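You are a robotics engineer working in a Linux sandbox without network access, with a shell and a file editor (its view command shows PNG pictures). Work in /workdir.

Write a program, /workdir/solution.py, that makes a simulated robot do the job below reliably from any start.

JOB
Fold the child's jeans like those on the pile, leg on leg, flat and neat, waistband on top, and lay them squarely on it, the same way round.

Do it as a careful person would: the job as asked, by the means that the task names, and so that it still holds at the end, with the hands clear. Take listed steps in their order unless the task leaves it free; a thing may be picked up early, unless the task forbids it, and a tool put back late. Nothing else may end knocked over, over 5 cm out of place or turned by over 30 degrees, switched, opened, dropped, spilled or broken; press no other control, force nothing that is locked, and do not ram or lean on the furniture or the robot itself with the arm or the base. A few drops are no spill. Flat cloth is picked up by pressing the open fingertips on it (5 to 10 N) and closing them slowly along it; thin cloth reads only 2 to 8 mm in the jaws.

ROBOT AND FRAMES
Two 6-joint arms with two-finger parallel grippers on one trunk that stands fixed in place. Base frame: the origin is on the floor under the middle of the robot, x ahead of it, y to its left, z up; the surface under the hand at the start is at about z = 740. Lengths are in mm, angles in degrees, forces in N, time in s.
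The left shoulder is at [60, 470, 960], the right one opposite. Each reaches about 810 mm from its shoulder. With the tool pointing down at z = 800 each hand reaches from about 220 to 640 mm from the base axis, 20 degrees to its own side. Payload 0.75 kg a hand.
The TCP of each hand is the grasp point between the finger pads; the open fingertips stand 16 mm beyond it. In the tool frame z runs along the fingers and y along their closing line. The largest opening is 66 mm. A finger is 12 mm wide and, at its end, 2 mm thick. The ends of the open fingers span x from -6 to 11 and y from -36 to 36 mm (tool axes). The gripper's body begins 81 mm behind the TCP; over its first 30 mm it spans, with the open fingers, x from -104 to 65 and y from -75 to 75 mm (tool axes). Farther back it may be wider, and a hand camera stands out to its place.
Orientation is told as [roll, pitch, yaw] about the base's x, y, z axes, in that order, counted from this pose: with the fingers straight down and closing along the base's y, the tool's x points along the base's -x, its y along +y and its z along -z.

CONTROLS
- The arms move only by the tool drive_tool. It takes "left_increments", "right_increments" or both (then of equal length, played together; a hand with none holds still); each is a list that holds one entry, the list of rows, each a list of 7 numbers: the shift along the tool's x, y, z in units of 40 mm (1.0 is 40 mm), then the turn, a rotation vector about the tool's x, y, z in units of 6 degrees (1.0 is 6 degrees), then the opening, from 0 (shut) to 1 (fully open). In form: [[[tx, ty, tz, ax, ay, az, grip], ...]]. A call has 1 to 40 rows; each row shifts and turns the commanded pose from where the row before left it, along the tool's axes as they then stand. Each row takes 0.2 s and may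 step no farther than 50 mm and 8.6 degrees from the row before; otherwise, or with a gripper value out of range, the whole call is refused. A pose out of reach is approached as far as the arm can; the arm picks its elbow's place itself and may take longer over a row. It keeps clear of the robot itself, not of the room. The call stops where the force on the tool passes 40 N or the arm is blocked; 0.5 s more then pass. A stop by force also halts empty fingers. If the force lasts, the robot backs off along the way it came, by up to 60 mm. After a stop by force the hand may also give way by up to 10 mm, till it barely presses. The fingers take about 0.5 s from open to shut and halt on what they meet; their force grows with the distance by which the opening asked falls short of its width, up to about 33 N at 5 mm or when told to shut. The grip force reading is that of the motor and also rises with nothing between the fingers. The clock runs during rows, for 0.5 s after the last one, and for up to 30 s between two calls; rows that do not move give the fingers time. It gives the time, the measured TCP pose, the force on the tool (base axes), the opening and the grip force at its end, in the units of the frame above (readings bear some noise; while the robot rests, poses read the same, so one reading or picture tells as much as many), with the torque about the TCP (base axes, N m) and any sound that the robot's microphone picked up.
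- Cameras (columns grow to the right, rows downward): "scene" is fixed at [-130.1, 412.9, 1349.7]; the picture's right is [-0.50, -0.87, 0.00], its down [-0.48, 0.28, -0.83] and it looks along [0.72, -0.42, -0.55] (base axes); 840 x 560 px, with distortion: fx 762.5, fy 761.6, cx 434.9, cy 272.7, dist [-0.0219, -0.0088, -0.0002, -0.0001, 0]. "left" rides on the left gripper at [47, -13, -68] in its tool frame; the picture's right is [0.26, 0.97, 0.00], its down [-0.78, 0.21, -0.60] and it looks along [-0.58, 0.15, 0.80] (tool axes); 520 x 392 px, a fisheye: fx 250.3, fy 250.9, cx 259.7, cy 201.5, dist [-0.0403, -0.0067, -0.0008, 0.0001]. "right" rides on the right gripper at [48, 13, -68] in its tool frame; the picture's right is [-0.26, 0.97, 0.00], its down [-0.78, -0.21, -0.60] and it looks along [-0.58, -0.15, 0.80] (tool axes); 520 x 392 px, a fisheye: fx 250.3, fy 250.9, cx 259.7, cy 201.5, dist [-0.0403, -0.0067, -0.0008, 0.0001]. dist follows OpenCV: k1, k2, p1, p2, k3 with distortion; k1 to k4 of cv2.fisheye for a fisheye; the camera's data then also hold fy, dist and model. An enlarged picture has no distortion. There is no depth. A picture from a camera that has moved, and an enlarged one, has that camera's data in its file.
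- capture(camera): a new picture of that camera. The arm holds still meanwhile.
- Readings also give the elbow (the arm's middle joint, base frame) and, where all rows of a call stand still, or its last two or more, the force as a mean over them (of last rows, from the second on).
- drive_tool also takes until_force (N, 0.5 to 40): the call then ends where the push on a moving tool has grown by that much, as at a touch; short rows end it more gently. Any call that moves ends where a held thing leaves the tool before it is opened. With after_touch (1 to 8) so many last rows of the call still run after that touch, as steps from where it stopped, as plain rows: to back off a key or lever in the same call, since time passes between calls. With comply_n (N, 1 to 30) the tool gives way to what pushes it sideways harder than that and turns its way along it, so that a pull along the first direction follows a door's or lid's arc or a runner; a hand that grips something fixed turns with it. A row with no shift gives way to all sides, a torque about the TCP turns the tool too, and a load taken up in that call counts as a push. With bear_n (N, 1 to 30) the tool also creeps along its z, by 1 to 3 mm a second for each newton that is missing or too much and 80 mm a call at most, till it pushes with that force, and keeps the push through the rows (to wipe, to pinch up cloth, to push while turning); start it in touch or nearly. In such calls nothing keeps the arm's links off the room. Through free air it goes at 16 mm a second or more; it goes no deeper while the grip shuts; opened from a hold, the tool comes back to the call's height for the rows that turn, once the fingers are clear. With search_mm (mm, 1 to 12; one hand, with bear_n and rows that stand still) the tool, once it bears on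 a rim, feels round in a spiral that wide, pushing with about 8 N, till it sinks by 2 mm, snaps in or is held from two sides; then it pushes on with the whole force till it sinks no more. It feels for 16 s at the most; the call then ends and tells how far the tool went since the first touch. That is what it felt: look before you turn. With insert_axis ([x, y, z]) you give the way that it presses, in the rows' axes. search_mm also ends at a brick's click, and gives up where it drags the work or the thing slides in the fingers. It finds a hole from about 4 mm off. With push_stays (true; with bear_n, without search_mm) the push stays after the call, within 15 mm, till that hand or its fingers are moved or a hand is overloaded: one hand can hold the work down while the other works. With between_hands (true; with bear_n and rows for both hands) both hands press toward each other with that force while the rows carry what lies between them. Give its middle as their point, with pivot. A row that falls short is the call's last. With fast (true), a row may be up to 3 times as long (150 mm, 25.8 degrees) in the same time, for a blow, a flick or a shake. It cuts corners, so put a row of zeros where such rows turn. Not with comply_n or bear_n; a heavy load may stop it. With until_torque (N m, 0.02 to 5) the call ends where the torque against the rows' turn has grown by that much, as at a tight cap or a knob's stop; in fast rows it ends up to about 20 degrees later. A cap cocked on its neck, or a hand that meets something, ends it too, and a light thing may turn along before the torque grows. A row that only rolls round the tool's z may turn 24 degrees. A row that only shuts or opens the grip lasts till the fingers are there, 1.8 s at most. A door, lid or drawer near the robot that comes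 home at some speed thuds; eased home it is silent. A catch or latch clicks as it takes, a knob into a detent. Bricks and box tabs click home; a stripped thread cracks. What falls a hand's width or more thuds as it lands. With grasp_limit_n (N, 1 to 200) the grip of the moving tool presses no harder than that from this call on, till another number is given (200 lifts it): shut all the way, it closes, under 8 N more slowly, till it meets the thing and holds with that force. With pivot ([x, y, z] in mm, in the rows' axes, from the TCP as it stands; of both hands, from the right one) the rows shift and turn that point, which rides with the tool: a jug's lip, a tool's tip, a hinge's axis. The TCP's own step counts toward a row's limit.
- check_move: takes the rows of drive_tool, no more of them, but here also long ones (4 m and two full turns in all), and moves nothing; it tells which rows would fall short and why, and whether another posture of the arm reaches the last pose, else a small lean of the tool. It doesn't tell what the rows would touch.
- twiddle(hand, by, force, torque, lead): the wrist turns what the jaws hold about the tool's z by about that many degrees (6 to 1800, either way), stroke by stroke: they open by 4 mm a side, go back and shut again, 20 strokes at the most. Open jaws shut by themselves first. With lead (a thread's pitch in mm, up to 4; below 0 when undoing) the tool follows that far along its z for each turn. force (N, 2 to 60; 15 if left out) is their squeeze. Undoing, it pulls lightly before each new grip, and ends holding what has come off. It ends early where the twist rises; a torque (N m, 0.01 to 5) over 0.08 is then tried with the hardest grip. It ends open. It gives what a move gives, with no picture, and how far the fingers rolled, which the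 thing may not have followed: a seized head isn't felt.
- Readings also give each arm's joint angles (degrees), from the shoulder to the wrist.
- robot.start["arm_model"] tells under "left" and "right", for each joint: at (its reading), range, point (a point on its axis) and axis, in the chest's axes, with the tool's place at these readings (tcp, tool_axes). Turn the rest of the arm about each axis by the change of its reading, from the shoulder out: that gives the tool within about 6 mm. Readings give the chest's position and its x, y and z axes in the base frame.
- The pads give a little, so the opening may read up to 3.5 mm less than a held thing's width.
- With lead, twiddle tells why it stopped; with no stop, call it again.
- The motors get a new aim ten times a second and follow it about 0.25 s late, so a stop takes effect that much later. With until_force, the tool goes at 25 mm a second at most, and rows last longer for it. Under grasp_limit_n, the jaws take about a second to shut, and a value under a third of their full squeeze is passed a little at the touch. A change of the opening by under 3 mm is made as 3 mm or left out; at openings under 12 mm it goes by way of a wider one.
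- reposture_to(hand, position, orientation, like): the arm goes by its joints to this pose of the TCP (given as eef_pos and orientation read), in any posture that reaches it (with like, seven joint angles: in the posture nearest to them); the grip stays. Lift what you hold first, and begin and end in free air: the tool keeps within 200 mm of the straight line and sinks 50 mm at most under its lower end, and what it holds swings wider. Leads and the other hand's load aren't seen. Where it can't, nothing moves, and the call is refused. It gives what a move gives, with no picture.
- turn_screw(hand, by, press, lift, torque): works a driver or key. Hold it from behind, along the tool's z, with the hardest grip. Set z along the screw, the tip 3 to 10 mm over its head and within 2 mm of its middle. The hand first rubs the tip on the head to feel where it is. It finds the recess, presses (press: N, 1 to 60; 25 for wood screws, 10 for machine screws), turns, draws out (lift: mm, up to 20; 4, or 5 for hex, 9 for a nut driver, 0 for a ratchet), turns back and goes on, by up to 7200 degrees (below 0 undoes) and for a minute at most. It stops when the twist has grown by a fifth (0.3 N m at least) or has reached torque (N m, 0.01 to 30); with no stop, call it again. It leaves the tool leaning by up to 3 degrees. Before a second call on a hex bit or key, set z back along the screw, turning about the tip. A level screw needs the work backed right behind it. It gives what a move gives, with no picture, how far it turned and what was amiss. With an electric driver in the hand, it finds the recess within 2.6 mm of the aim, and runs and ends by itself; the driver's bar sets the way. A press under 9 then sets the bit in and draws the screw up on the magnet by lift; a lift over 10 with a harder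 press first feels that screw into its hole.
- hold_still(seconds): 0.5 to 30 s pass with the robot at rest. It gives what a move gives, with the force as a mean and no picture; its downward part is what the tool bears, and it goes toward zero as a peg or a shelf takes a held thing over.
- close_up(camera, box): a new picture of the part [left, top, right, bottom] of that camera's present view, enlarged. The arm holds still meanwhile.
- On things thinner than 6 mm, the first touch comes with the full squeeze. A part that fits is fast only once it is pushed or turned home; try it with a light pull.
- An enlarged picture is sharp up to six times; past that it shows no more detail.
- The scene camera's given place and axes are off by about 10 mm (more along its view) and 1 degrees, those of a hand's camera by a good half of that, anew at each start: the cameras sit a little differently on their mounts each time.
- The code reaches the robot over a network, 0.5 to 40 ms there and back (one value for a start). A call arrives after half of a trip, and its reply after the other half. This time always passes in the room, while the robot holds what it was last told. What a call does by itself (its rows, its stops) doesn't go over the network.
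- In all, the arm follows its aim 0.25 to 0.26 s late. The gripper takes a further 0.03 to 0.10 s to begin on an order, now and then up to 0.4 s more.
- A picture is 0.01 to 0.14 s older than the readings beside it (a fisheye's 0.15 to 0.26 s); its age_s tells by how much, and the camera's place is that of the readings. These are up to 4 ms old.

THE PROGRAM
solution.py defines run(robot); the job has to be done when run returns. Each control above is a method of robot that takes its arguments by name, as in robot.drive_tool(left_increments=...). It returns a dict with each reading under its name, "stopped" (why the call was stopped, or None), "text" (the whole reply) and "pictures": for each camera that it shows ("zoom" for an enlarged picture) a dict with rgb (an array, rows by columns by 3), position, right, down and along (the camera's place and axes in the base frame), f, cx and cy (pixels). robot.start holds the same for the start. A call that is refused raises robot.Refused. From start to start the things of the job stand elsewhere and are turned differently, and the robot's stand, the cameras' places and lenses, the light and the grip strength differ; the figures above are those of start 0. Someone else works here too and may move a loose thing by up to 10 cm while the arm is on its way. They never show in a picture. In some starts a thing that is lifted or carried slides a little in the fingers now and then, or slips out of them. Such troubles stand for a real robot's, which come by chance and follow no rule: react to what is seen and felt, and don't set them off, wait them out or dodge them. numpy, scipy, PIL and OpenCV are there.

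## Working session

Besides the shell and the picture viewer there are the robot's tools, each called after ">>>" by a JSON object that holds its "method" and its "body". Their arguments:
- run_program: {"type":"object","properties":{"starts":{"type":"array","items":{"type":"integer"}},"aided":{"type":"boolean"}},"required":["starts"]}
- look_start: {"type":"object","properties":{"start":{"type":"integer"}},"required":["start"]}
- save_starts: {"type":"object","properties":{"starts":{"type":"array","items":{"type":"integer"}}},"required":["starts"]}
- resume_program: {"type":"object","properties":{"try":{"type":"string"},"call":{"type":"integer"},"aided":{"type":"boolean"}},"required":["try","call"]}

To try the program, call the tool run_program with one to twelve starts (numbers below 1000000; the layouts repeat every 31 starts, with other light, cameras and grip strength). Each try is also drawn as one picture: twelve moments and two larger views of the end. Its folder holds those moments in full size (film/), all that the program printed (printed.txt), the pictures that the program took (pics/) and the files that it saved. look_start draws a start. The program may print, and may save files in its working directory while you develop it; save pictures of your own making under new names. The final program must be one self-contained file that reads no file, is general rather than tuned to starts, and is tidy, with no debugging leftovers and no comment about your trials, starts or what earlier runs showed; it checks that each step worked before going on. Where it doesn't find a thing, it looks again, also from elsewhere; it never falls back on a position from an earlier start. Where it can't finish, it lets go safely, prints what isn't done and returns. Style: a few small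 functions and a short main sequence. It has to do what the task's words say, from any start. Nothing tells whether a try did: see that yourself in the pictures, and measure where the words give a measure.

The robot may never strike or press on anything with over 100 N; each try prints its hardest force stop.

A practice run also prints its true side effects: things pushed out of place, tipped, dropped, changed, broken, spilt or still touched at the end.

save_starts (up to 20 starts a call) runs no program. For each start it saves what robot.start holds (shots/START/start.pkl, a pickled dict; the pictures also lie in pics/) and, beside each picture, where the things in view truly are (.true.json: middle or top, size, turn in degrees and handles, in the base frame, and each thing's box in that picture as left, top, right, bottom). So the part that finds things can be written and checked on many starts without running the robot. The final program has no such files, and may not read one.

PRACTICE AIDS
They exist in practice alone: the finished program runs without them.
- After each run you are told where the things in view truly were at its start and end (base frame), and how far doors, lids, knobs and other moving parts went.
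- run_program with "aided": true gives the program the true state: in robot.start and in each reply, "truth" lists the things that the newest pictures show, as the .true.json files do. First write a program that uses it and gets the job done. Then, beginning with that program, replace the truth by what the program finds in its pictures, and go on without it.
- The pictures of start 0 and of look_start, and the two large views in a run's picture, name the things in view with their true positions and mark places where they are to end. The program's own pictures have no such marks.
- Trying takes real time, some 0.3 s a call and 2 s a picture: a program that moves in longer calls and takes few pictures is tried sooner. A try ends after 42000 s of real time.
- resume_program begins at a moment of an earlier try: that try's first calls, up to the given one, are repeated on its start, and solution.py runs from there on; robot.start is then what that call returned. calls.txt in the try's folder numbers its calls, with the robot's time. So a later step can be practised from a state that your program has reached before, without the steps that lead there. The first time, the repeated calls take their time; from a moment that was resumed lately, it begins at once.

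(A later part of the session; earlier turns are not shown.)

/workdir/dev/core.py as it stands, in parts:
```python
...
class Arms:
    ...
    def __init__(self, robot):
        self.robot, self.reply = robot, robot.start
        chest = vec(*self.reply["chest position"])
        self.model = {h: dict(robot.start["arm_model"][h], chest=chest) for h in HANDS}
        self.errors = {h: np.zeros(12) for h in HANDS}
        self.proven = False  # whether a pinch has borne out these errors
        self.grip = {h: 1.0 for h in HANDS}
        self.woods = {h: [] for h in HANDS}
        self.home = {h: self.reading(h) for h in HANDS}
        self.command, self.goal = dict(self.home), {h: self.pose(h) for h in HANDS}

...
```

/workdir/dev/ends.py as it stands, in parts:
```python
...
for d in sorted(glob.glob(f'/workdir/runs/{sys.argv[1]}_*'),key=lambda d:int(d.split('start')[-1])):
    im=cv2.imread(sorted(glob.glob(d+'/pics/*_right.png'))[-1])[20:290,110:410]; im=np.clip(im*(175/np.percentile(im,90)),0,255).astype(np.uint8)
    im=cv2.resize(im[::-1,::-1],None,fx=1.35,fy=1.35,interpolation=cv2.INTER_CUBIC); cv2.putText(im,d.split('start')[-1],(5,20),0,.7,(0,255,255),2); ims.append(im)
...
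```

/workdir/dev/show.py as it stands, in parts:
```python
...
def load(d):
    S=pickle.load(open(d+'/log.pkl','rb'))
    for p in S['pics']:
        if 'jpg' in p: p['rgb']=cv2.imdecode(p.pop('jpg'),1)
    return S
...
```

View /workdir/view/a.png

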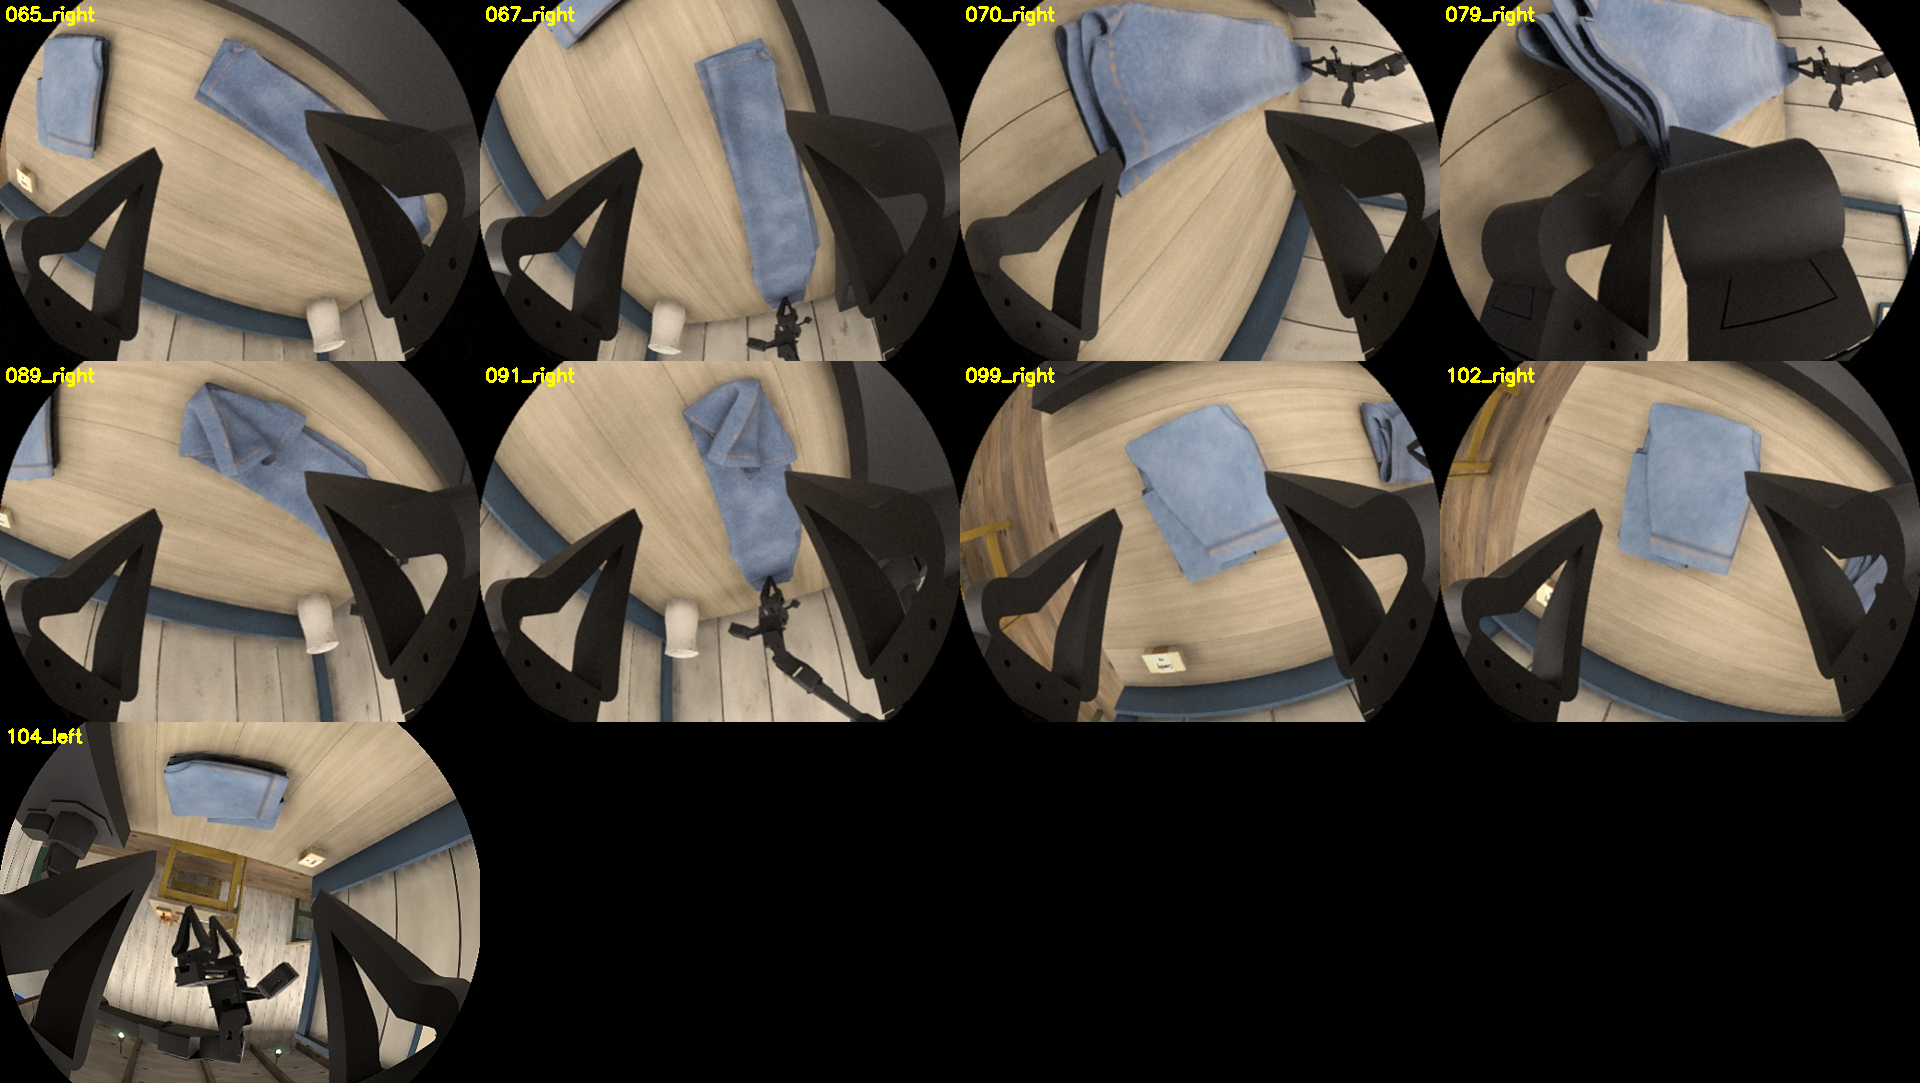

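```bash
cd /workdir; for d in runs/042_* ; do echo "== $d L$(( ${d##*start} % 31 ))"; awk '/== hem/{f=1} /== fold3|== waist2|== packet/{f=0} f' $d/log.txt | grep -E "scooped|^#.* r goal|==" | awk '{ if ($0 ~ /scooped|==/) printf "\n%s ", $0; else {n=split($0,a,"w="); printf "%s ", a[n]} }'; echo; done 2>&1 | cut -c1-220 | head -120; grep -n "tag(" dev/job.py
```

```text
== runs/042_start224 L7

== hem 66.0 66.0 66.0 66.0 66.0 66.0 65.5 66.0 3.6 
  > right scooped 603.5 -33.4 swerve 0.0 w 3.6 
== fold2 3.6 3.6 3.6 66.0 66.0 
== doubled 66.0 66.0 66.0 
== runs/042_start229 L12

== hem 65.8 65.8 65.8 65.8 65.8 65.8 65.1 66.0 4.4 
  > right scooped 605.6 -28.8 swerve 26.0 w 4.4 
== fold2 4.2 4.4 4.4 65.8 65.8 
== doubled 65.8 65.8 65.8 
== runs/042_start255 L7

== hem 65.7 65.7 65.7 65.7 65.7 65.7 65.4 65.7 3.4 
  > right scooped 604.2 -32.3 swerve 0.0 w 3.4 
== fold2 3.4 3.4 3.4 66.1 66.1 
== doubled 66.1 66.1 66.1 
== runs/042_start275 L27

== hem 65.7 65.7 65.7 65.7 65.7 65.7 65.0 65.7 3.3 
  > right scooped 601.3 -42.5 swerve 10.0 w 3.3 66.0 66.0 66.0 66.0 66.0 66.0 65.3 66.0 5.0 
  > right scooped 601.6 -42.5 swerve 10.0 w 5.0 
== fold2 5.0 5.0 5.0 66.0 66.0 
== doubled 66.0 66.0 66.0 
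== runs/042_start286 L7

== hem 65.9 65.9 65.9 65.9 65.9 65.9 65.9 65.9 3.2 
  > right scooped 606.6 -33.1 swerve 0.0 w 3.2 
== fold2 3.2 3.2 3.2 65.9 65.9 
== doubled 65.9 65.9 65.9 
== runs/042_start297 L18

== hem 65.9 65.9 65.9 65.9 65.9 65.9 65.1 65.9 3.3 
  > right scooped 611.7 -32.2 swerve 16.0 w 3.3 
== fold2 3.3 3.7 3.7 65.9 65.9 
== doubled 65.9 65.9 65.9 
== runs/042_start317 L7

== hem 65.8 65.8 65.8 65.8 65.8 65.5 65.1 65.8 3.5 
  > right scooped 607.8 -36.5 swerve 0.0 w 3.5 
== fold2 3.5 3.5 3.5 65.8 65.8 
== doubled 65.8 65.8 65.8 
== runs/042_start322 L12

== hem 66.0 66.0 66.0 66.0 66.0 66.0 65.8 66.0 3.2 
  > right scooped 606.4 -27.9 swerve 24.0 w 3.2 66.0 66.0 66.0 66.0 66.0 66.0 65.6 66.0 3.2 
  > right scooped 608.5 -31.0 swerve 24.0 w 3.2 65.8 66.0 66.0 66.0 66.0 66.0 65.5 66.0 3.7 
  > right scooped 607.4 -31.3 swerve 24.0 w 3.7 
== fold2 3.7 3.7 3.7 66.0 66.0 
== doubled 66.0 66.0 66.0 
== runs/042_start328 L18

== hem 65.5 65.5 65.5 65.5 65.5 65.1 65.5 4.5 
  > right scooped 605.4 -43.8 swerve 14.0 w 4.5 
== fold2 4.5 4.5 4.5 65.8 65.8 
== doubled 65.8 65.8 65.8 
== runs/042_start353 L12

== hem 65.9 65.9 65.9 65.9 65.9 65.9 65.5 65.9 4.6 
  > right scooped 606.5 -29.6 swerve 28.0 w 4.6 
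== fold2 4.6 4.8 4.8 65.9 65.9 
== doubled 65.9 65.9 65.9 
== runs/042_start359 L18

== hem 66.0 66.0 66.0 66.0 66.0 65.7 65.0 66.0 3.3 
  > right scooped 611.0 -30.5 swerve 20.0 w 3.3 64.7 65.3 65.3 65.3 65.3 64.7 65.7 4.3 
  > right scooped 608.0 -28.5 swerve 20.0 w 4.3 
== fold2 4.3 4.3 4.3 66.0 66.0 
== doubled 66.0 66.0 66.0 
== runs/042_start368 L27

== hem 65.6 65.6 65.6 65.6 65.6 65.6 65.4 65.2 65.6 3.2 
  > right scooped 608.0 -32.6 swerve 16.0 w 3.2 66.0 66.0 66.0 66.0 66.0 66.0 65.6 66.0 3.2 
  > right scooped 608.5 -31.0 swerve 16.0 w 3.2 65.2 66.0 66.0 66.0 66.0 66.0 65.2 66.0 4.8 
  > right scooped 608.1 -31.1 swerve 16.0 w 4.8 
== fold2 4.8 4.8 4.8 65.6 65.6 
== doubled 65.6 65.6 65.6 
35:    tag("survey")  # dev
52:    tag("pile")  # dev
267:    tag("back off")  # dev
322:    tag("room")  # dev
332:    tag("pinch1")  # dev
337:    tag("fold1")  # dev
358:    tag("strip")  # dev
391:            tag("hem")  # dev
407:    tag("fold2")  # dev
422:    tag("doubled")  # dev
427:    tag("fold3")  # dev
434:    tag("waist")  # dev
448:    tag("scoop")  # dev
455:    note("pushed", pushed, "before", before); tag("carry")  # dev
470:    tag("lay")  # dev
482:    arms.picture("left"); note("release lean", np.degrees(np.arcsin(-path[-1][1][:, 2] @ pile.along))); tag("release")  # dev
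498:    tag("end")  # dev
502:    seen("end", Outline(min(patches, key=lambda patch: patch[:, 1].mean()), pile.direction)); note("over", -np.percentile(u, 1), np.percentile(u, 99) - pile.length, np.percentile(np.abs(v), 98) - pile.width / 2); tag("side"); arms.picture("left")  # dev
523:    tag("packet")  # dev
```

```bash
cd /workdir; sed -n 95,125p runs/051_start2114/calls.txt; cat dev/show.py; cat dev/flap.py; grep -n "dev$" dev/job.py
```

```text
95 118.8 s capture
96 122.8 s drive_tool
97 122.8 s capture
98 123.8 s drive_tool
99 124.5 s drive_tool
100 125.2 s drive_tool
101 125.9 s drive_tool
102 126.7 s drive_tool
103 127.8 s drive_tool
104 129.5 s drive_tool
105 131.4 s drive_tool
106 131.4 s capture
107 137.2 s drive_tool
108 138.2 s drive_tool
109 138.2 s capture
110 139.0 s drive_tool
111 140.2 s drive_tool
112 143.5 s drive_tool
113 144.2 s drive_tool
114 145.4 s drive_tool
115 147.8 s drive_tool
116 148.8 s drive_tool
117 152.3 s drive_tool
118 152.3 s capture
119 154.3 s drive_tool
120 154.3 s capture
import sys; sys.path.insert(0,'/workdir/dev')
from core import *
import pickle,glob,os
np.set_printoptions(suppress=True,linewidth=200,precision=1)
def load(d):
    S=pickle.load(open(d+'/log.pkl','rb'))
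    for p in S['pics']:
        if 'jpg' in p: p['rgb']=cv2.imdecode(p.pop('jpg'),1)
    return S
def prep(p):
    if 'wood' not in p: p['wood']=wood_colour(p)
    if 'layers' not in p: p['layers']=colour_layers(p)
    return p
def rgbview(pics,z,B,res,marks=(),label=''):
    P=grid(np.arange(B[1],B[0],-res),np.arange(B[3],B[2],-res),z); tot=0;cov=1e-9
    for p in pics:
        prep(p)
        px=project(p,P,p['error']).astype(np.float32); l,rays=sample(p,P)
        im=cv2.remap(p['rgb'],px[...,0],px[...,1],cv2.INTER_CUBIC).astype(np.float32); im*=140/np.percentile(p['rgb'].mean(2),80)
        w=((l[...,2]>0.99)+1e-3)*(rays[...,2]/np.linalg.norm(rays,axis=-1))**16/np.linalg.norm(rays,axis=-1)**2*1e5
        tot=tot+im*w[...,None]; cov=cov+w[...,None]
    im=np.clip(tot/cov*1.15,0,255).astype(np.uint8)
    for x in range(int(np.ceil(B[0]/50))*50,int(B[1]),50):
        r=int((B[1]-x)/res); cv2.putText(im,str(x),(2,r+4),0,0.35,(255,255,0),1)
        for y in range(int(np.ceil(B[2]/50))*50,int(B[3]),50): cv2.circle(im,(int((B[3]-y)/res),r),1,(255,0,0),-1)
    for y in range(int(np.ceil(B[2]/100))*100,int(B[3]),100): cv2.putText(im,str(y),(int((B[3]-y)/res)-12,10),0,0.35,(255,255,0),1)
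    for q in marks: cv2.circle(im,(int((B[3]-q[1])/res),int((B[1]-q[0])/res)),2,(255,0,255),-1)
    cv2.putText(im,label,(30,28),0,0.5,(0,0,0),2)
    return im
def sheet(ims,cols,name='a.png'):
    H=max(i.shape[0] for i in ims);W=max(i.shape[1] for i in ims); ims=[np.pad(i,((0,H-i.shape[0]),(0,W-i.shape[1]),(0,0))) for i in ims]
    while len(ims)%cols: ims.append(ims[0]*0)
    cv2.imwrite('/workdir/view/'+name,np.vstack([np.hstack(ims[r:r+cols]) for r in range(0,len(ims),cols)])[...,::-1])
# flap.py RUNS [pic]: how far the hem flap stands over the strip's near edge after the second fold
from show import *
import re
exec(open('see.py').read())
rows=[];ims=[]
for run in sys.argv[1].split(','):
  for d in sorted(glob.glob(f'/workdir/runs/{run}_*'),key=lambda d:int(d.split('start')[-1])):
    try: S=pickle.load(open(d+'/log.pkl','rb'))
    except Exception: continue
    txt=open(d+'/log.txt').read()
    if '== doubled' not in txt or '== fold2' not in txt: continue
    m=re.findall(r'right scooped (\S+) (\S+) swerve (\S+) w (\S+)',txt[:txt.index('== fold2')])[-1]; ml=re.findall(r'left scooped (\S+) (\S+) swerve (\S+) w (\S+)',txt[:txt.index('== fold2')])[-1]
    E0=[o for n,t,o in S['seen'] if n=='end of strip' and t=='hem'][-1]; E=[o for n,t,o in S['seen'] if n=='end of strip' and t=='doubled'][-1]
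    ds=[p for p in S['pics'] if p['tag']=='doubled'][-2:]
    for p in ds: p['rgb']=cv2.imdecode(p.pop('jpg'),1); prep(p)
    P=max(denim_patches(ds,TABLE+16,20),key=lambda q:len(q)*(q[:,1].mean()>-100)); u=(P-E['origin'])@E['along']; v=(P-E['origin'])@E['across']; L=np.percentile(u,99.7); u=L-u
    H=np.array(ds[-1]['truth']['small jeans']['own_corners'][0]); hu=L-(H-E['origin'])@E['along']
    e=lambda a,b:np.percentile(v[(u>a)&(u<b)],0.5)
    knee,body=e(12,30),e(225,255); flap=min(e(a,a+8) for a in range(70,200,4)); line=knee+(body-knee)*120/220
    s=int(d.split('start')[-1]); rows.append([float(m[2]),float(ml[2]),E0['direction'],float(m[1]),float(ml[1]),E['direction'],hu,knee,body,flap,line-flap,int(run),s,s%31])
    if len(sys.argv)>2:
        c=E['origin']+E['along']*E['length']*0.7
        ims.append((rows[-1][0],rgbview(ds,TABLE+16,(c[0]-130,c[0]+130,c[1]-170,c[1]+170),0.8,label=f'{run} {s} L{s%31} sw {m[2]} over {line-flap:.0f}')))
R=np.array(rows,float); R=R[np.lexsort((R[:,2],R[:,0]))]
print('swerveR swerveL dir heldv waistv Edir hem_u knee body flap OVER run start L'); np.set_printoptions(threshold=100000,linewidth=220); print(R.round().astype(int)); print('over',R[:,10].mean(),R[:,10].std())
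if ims: sheet([i for _,i in sorted(ims,key=lambda t:t[0])],4)
X=np.c_[np.ones(len(R)),R[:,0],R[:,1],R[:,2]+90,R[:,3]+32]; c=np.linalg.lstsq(X,R[:,10],rcond=None)[0]; res=R[:,10]-X@c
print('fit 1,swR,swL,dir,heldv',np.round(c,2).tolist(),'se',np.round(np.sqrt(np.diag(np.linalg.inv(X.T@X)))*res.std(),2).tolist(),'res',res.std())
35:    tag("survey")  # dev
42:        note("misfit", (misfit * 100).astype(int), {h: np.r_[np.degrees(e[:6])] for h, e in errors.items()})  # dev
52:    tag("pile")  # dev
55:    seen("pile", pile); note("mark", waistband_mark(pictures, pile))  # dev
69:        seen("jeans", guess)  # dev
79:    seen("end of strip", found); note("moved by", *strip.place_of(placed.origin), "turn", placed.direction - strip.direction)  # dev
96:    note("pile from left", shift[:2], "turn", swing, "gap", size_gap(now, before), "abs", (now.middle() - pile.middle())[:2])  # dev
122:    note("edge miss", miss, "bare%", 100 * bare_share(picture, cloth)); SAVE["marks"].setdefault(SAVE["tag"], []).extend([edge, edge + miss * bearing(outward)])  # dev
172:    [arms.picture(h) for h in spots]  # dev
173:    return {h: at for h, at in held.items() if arms.width(h) > 1 and not once("miss " + h)}  # dev
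234:    arms.picture(hand); note(hand, "scooped", *cloth.place_of(arms.pose(hand)[0] + miss * ahead), "swerve", direction - outward - 180, "w", arms.width(hand))  # dev
255:        note("LAYER LEFT")  # dev
267:    tag("back off")  # dev
303:            note(hand, "back", np.linalg.norm(spot - spots[0][0]), "turn", outward - spots[0][1], "lean", np.degrees(np.arccos(-pose[1][2, 2])))  # dev
322:    tag("room")  # dev
332:    tag("pinch1")  # dev
337:    tag("fold1")  # dev
342:        note(hand, "held", u, v, "slant", slant, "lean", np.degrees(np.linalg.norm(upright)))  # dev
355:    [arms.picture(h) for h in HANDS]  # dev
358:    tag("strip")  # dev
372:    arms.picture(hand)  # dev
391:            tag("hem")  # dev
396:            note("HEM TROUBLE", trouble)  # dev
404:    note("room", room)  # dev
407:    tag("fold2")  # dev
422:    tag("doubled")  # dev
427:    tag("fold3")  # dev
434:    tag("waist")  # dev
448:    tag("scoop")  # dev
455:    note("pushed", pushed, "before", before); tag("carry")  # dev
470:    tag("lay")  # dev
479:    arms.picture("left")  # dev
482:    arms.picture("left"); note("release lean", np.degrees(np.arcsin(-path[-1][1][:, 2] @ pile.along))); tag("release")  # dev
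498:    tag("end")  # dev
502:    seen("end", Outline(min(patches, key=lambda patch: patch[:, 1].mean()), pile.direction)); note("over", -np.percentile(u, 1), np.percentile(u, 99) - pile.length, np.percentile(np.abs(v), 98) - pile.width / 2); tag("side"); arms.picture("left")  # dev
512:    seen("jeans", jeans); note("wall", wall); SAVE["wall"] = wall  # dev
519:    if once("stop after legs"): return 0  # dev
523:    tag("packet")  # dev
542:            note("TROUBLE", trouble)  # dev
```

```bash
cd /workdir/dev; cat > obl.py <<'E'
# obl.py RUNS: before/after pictures of the last hem scoop and the doubled strip in unaided tries, most oblique first
import sys,glob,json,cv2,numpy as np,os
rows=[]
for run in sys.argv[1].split(','):
  for d in sorted(glob.glob(f'/workdir/runs/{run}_*')):
    F=sorted(glob.glob(d+'/pics/*_right.png')); J=[json.load(open(f[:-4]+'.json')) for f in F]
    low=[i for i,p in enumerate(J) if p['position'][2]<880 and abs(p['right'][2])>0.7]
    # hem scoops = low pictures before the last group
    groups=np.split(low,np.nonzero(np.diff(low)>3)[0]+1)
    g=groups[0]; i=g[-1]
    p=J[i]; r=np.array(p['right']); a=np.array(p['along']); dn=np.array(p['down'])
    M=np.array([[-0.26,0.97,0],[-0.78,-0.21,-0.60],[-0.58,-0.15,0.80]]); z=M[:,2]@np.array([r,dn,a])
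    s=int(d.split('start')[-1]); rows.append((np.degrees(np.arctan2(z[1],z[0])),s,len(g)//2,F[i-1],F[i],F[i+2],p['position'][0]))
rows.sort(reverse=True)
print([(round(r[0]),r[1],r[1]%31,r[2],round(r[6])) for r in rows])
a,b=int(sys.argv[2]),int(sys.argv[3]); ims=[]
def rd(f,box,txt=''):
    im=cv2.imread(f); im=(np.clip(im/np.percentile(im,96),0,1)**0.7*235).astype(np.uint8)[box[1]:box[3],box[0]:box[2]].copy(); im=cv2.resize(im,(210,210),interpolation=cv2.INTER_AREA); cv2.putText(im,txt,(3,205),0,.45,(0,255,255),1); return im
for r in rows[a:b]: ims.append(np.hstack([rd(r[3],(60,0,300,240),f'{r[1]} L{r[1]%31} h{r[0]:.0f} n{r[2]}'),rd(r[4],(60,0,300,240)),rd(r[5],(150,0,390,240))]))
while len(ims)%3: ims.append(ims[0]*0)
cv2.imwrite('/workdir/view/a.png',np.vstack([np.hstack(ims[i:i+3]) for i in range(0,len(ims),3)]))
E
python3 obl.py 043,044,045,047,050,051 0 18
```

```text
[(113, 2089, 12, 2, 195), (111, 2058, 12, 1, 201), (102, 2069, 23, 4, 199), (101, 2093, 16, 1, 284), (101, 2095, 18, 1, 220), (99, 2104, 27, 1, 211), (99, 2135, 27, 1, 213), (99, 2064, 18, 1, 217), (99, 2131, 23, 1, 217), (99, 2062, 16, 1, 280), (98, 2049, 3, 1, 310), (98, 2111, 3, 1, 312), (98, 2080, 3, 1, 313), (97, 2100, 23, 1, 200), (97, 2084, 7, 1, 296), (97, 2066, 20, 1, 332), (97, 2097, 20, 1, 331), (96, 2053, 7, 2, 290), (96, 2114, 6, 1, 230), (96, 2108, 0, 1, 278), (95, 2077, 0, 1, 280), (95, 2073, 27, 1, 213), (95, 2074, 28, 1, 205), (94, 2052, 6, 1, 202), (94, 2083, 6, 1, 208), (94, 2060, 14, 2, 351), (94, 2091, 14, 1, 345), (93, 2075, 29, 1, 313), (93, 2056, 10, 1, 310), (93, 2087, 10, 1, 310), (93, 2106, 29, 2, 310), (93, 2071, 25, 1, 235), (93, 2136, 28, 1, 210), (92, 2105, 28, 1, 211), (92, 2059, 13, 1, 328), (92, 2054, 8, 3, 272), (92, 2099, 22, 1, 286), (92, 2065, 19, 1, 251), (92,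 2096, 19, 1, 254), (92, 2090, 13, 1, 327), (92, 2085, 8, 1, 272), (91, 2094, 17, 2, 272), (91, 2068, 22, 1, 276), (91, 2067, 21, 1, 236), (91, 2072, 26, 8, 216), (90, 2098, 21, 1, 234), (90, 2063, 17, 1, 266), (90, 2110, 2, 1, 275), (90, 2102, 25, 1, 222), (89, 2103, 26, 1, 221), (89, 2048, 2, 1, 278), (89, 2079, 2, 1, 274), (88, 2134, 26, 1, 226), (88, 2057, 11, 1, 316), (88, 2088, 11, 1, 318), (87, 2086, 9, 1, 289), (87, 2051, 5, 1, 245), (87, 2055, 9, 1, 288), (87, 2082, 5, 1, 245), (86, 2113, 5, 1, 240), (86, 2132, 24, 2, 222), (86, 2076, 30, 1, 255), (86, 2101, 24, 2, 218), (86, 2070, 24, 2, 221), (85, 2107, 30, 2, 254), (85, 2092, 15, 1, 357), (85, 2061, 15, 1, 360), (83, 2109, 1, 1, 292), (83, 2078, 1, 1, 292), (80, 2081, 4, 1, 269), (80, 2112, 4, 2, 262), (80, 2050, 4, 1, 264)]
```

View /workdir/view/a.png

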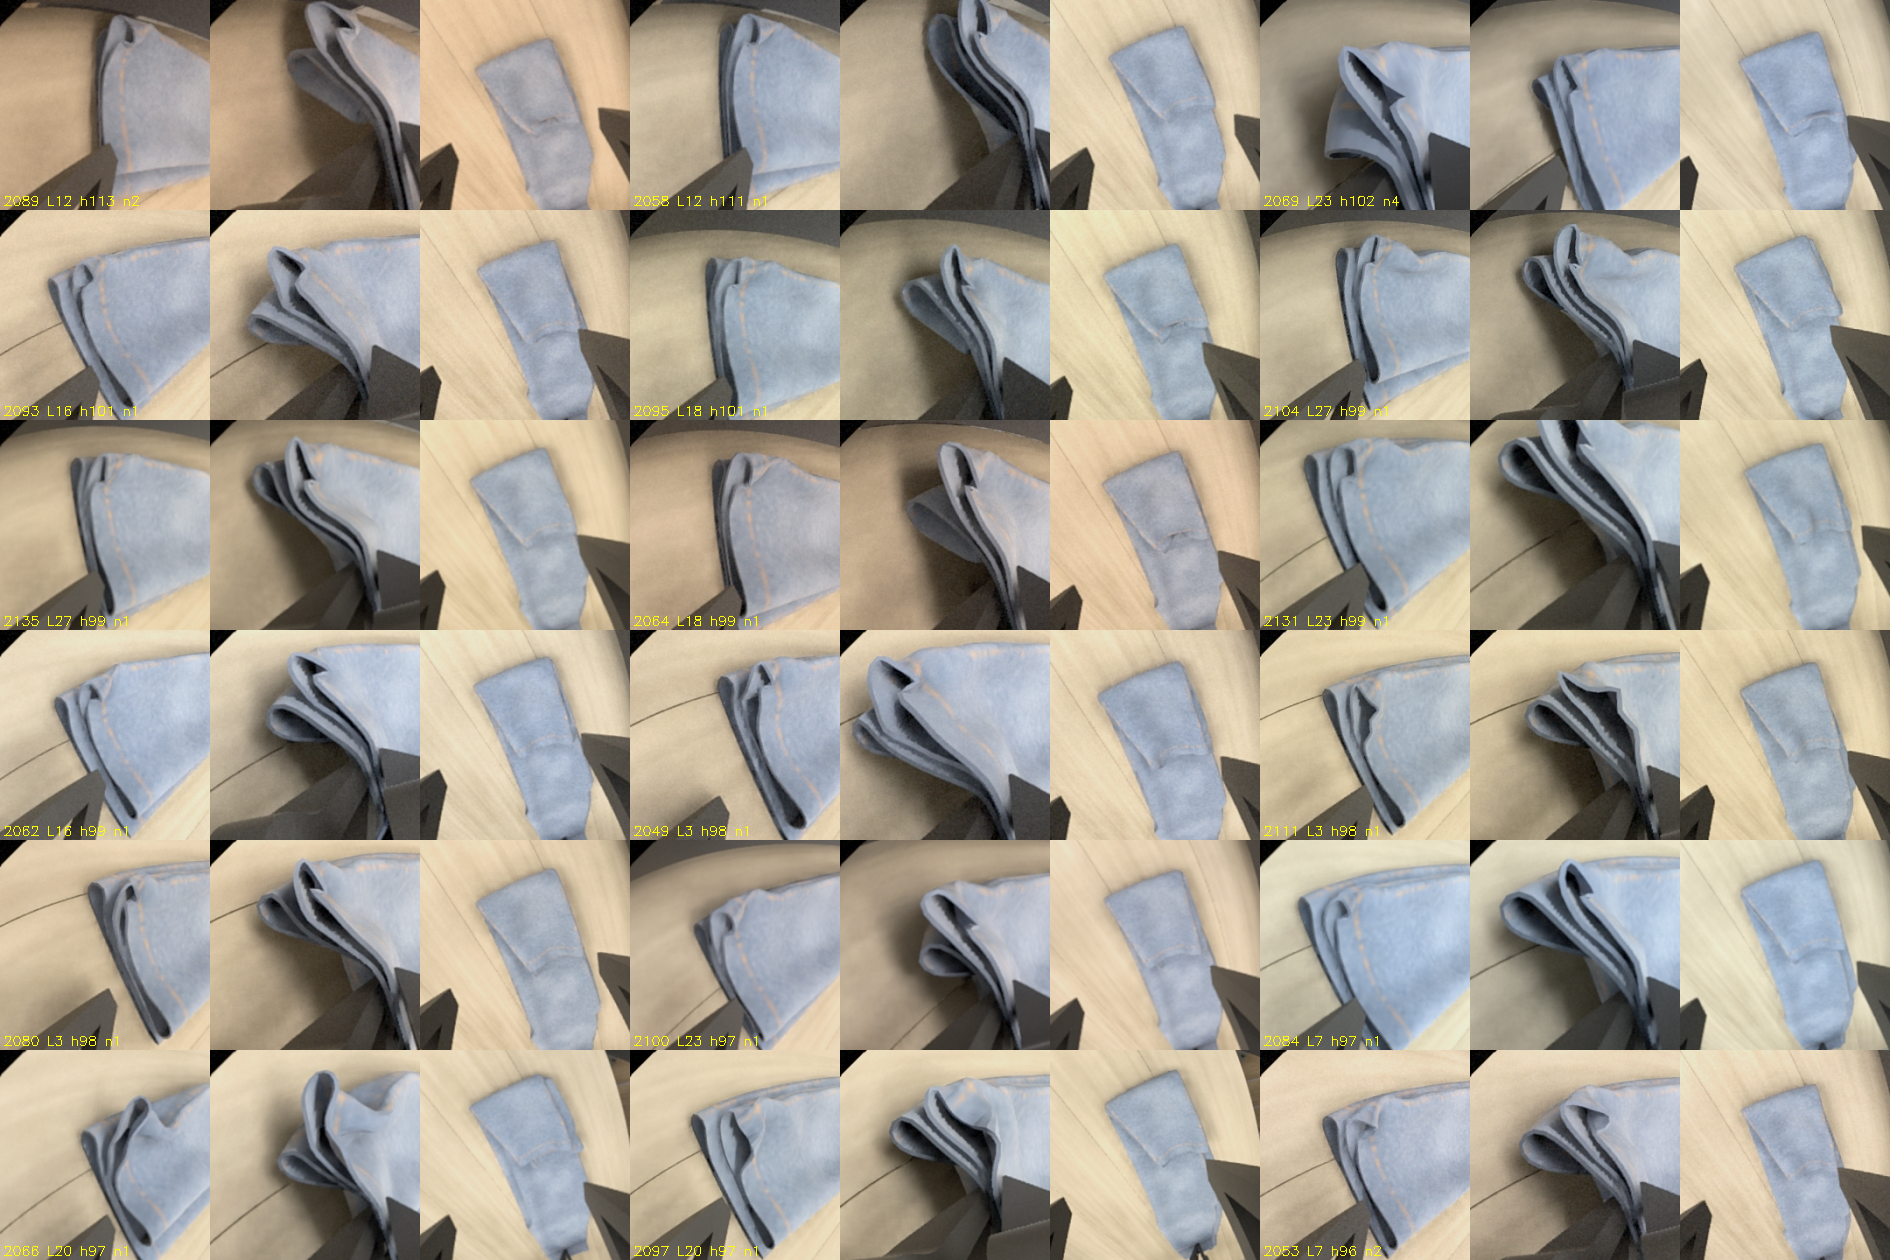

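```bash
cd /workdir/dev; python3 obl.py 043,044,045,047,050,051 18 36 >/dev/null
```

```text
(no output)
```

View /workdir/view/a.png

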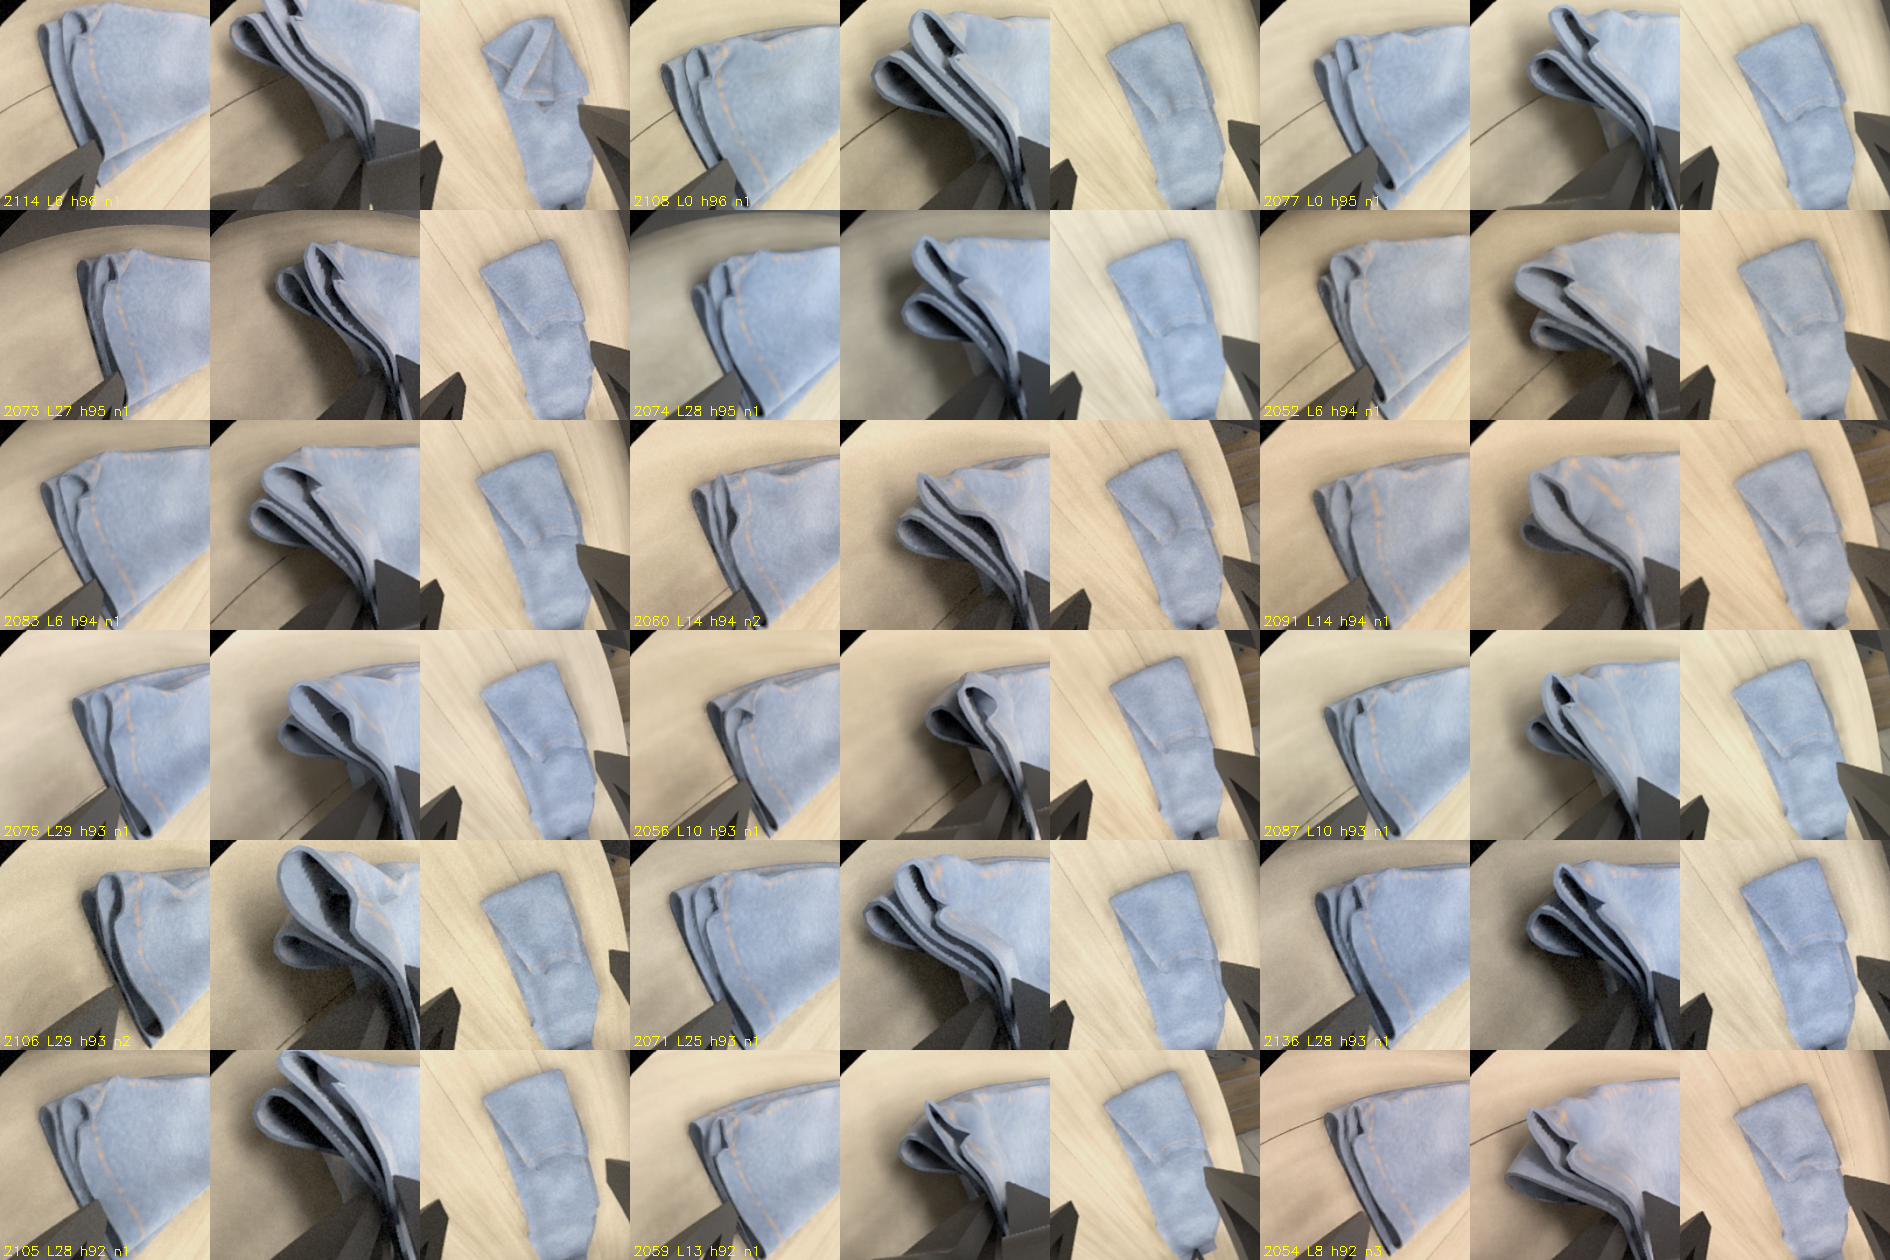

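```bash
cd /workdir; ls runs/051_start2114/film; python3 - <<'E'
import cv2,numpy as np
def rd(f,box,s):
    im=cv2.imread(f); im=(np.clip(im/np.percentile(im,96),0,1)**0.6*235).astype(np.uint8)[box[1]:box[3],box[0]:box[2]]
    return cv2.resize(im,(s,s),interpolation=cv2.INTER_CUBIC)
d='runs/051_start2114/pics/'
a=np.hstack([rd(d+'070_right.png',(60,0,360,300),600),rd(d+'079_right.png',(60,0,360,300),600),rd(d+'091_right.png',(190,0,370,180),600)])
import glob,json
F=sorted(glob.glob('runs/045_start2083/pics/*_right.png')); J=[json.load(open(f[:-4]+'.json')) for f in F]
low=[i for i,p in enumerate(J) if p['position'][2]<880 and abs(p['right'][2])>0.7]
b=np.hstack([rd(F[low[0]],(60,0,360,300),600),rd(F[low[1]],(60,0,360,300),600),rd(F[low[1]+2],(190,0,370,180),600)])
cv2.imwrite('view/a.png',np.vstack([a,b]))
E
```

```text
00_0s.png
01_14s.png
02_30s.png
03_42s.png
04_54s.png
05_66s.png
06_85s.png
07_100s.png
08_113s.png
09_130s.png
10_145s.png
11_154s.png
```

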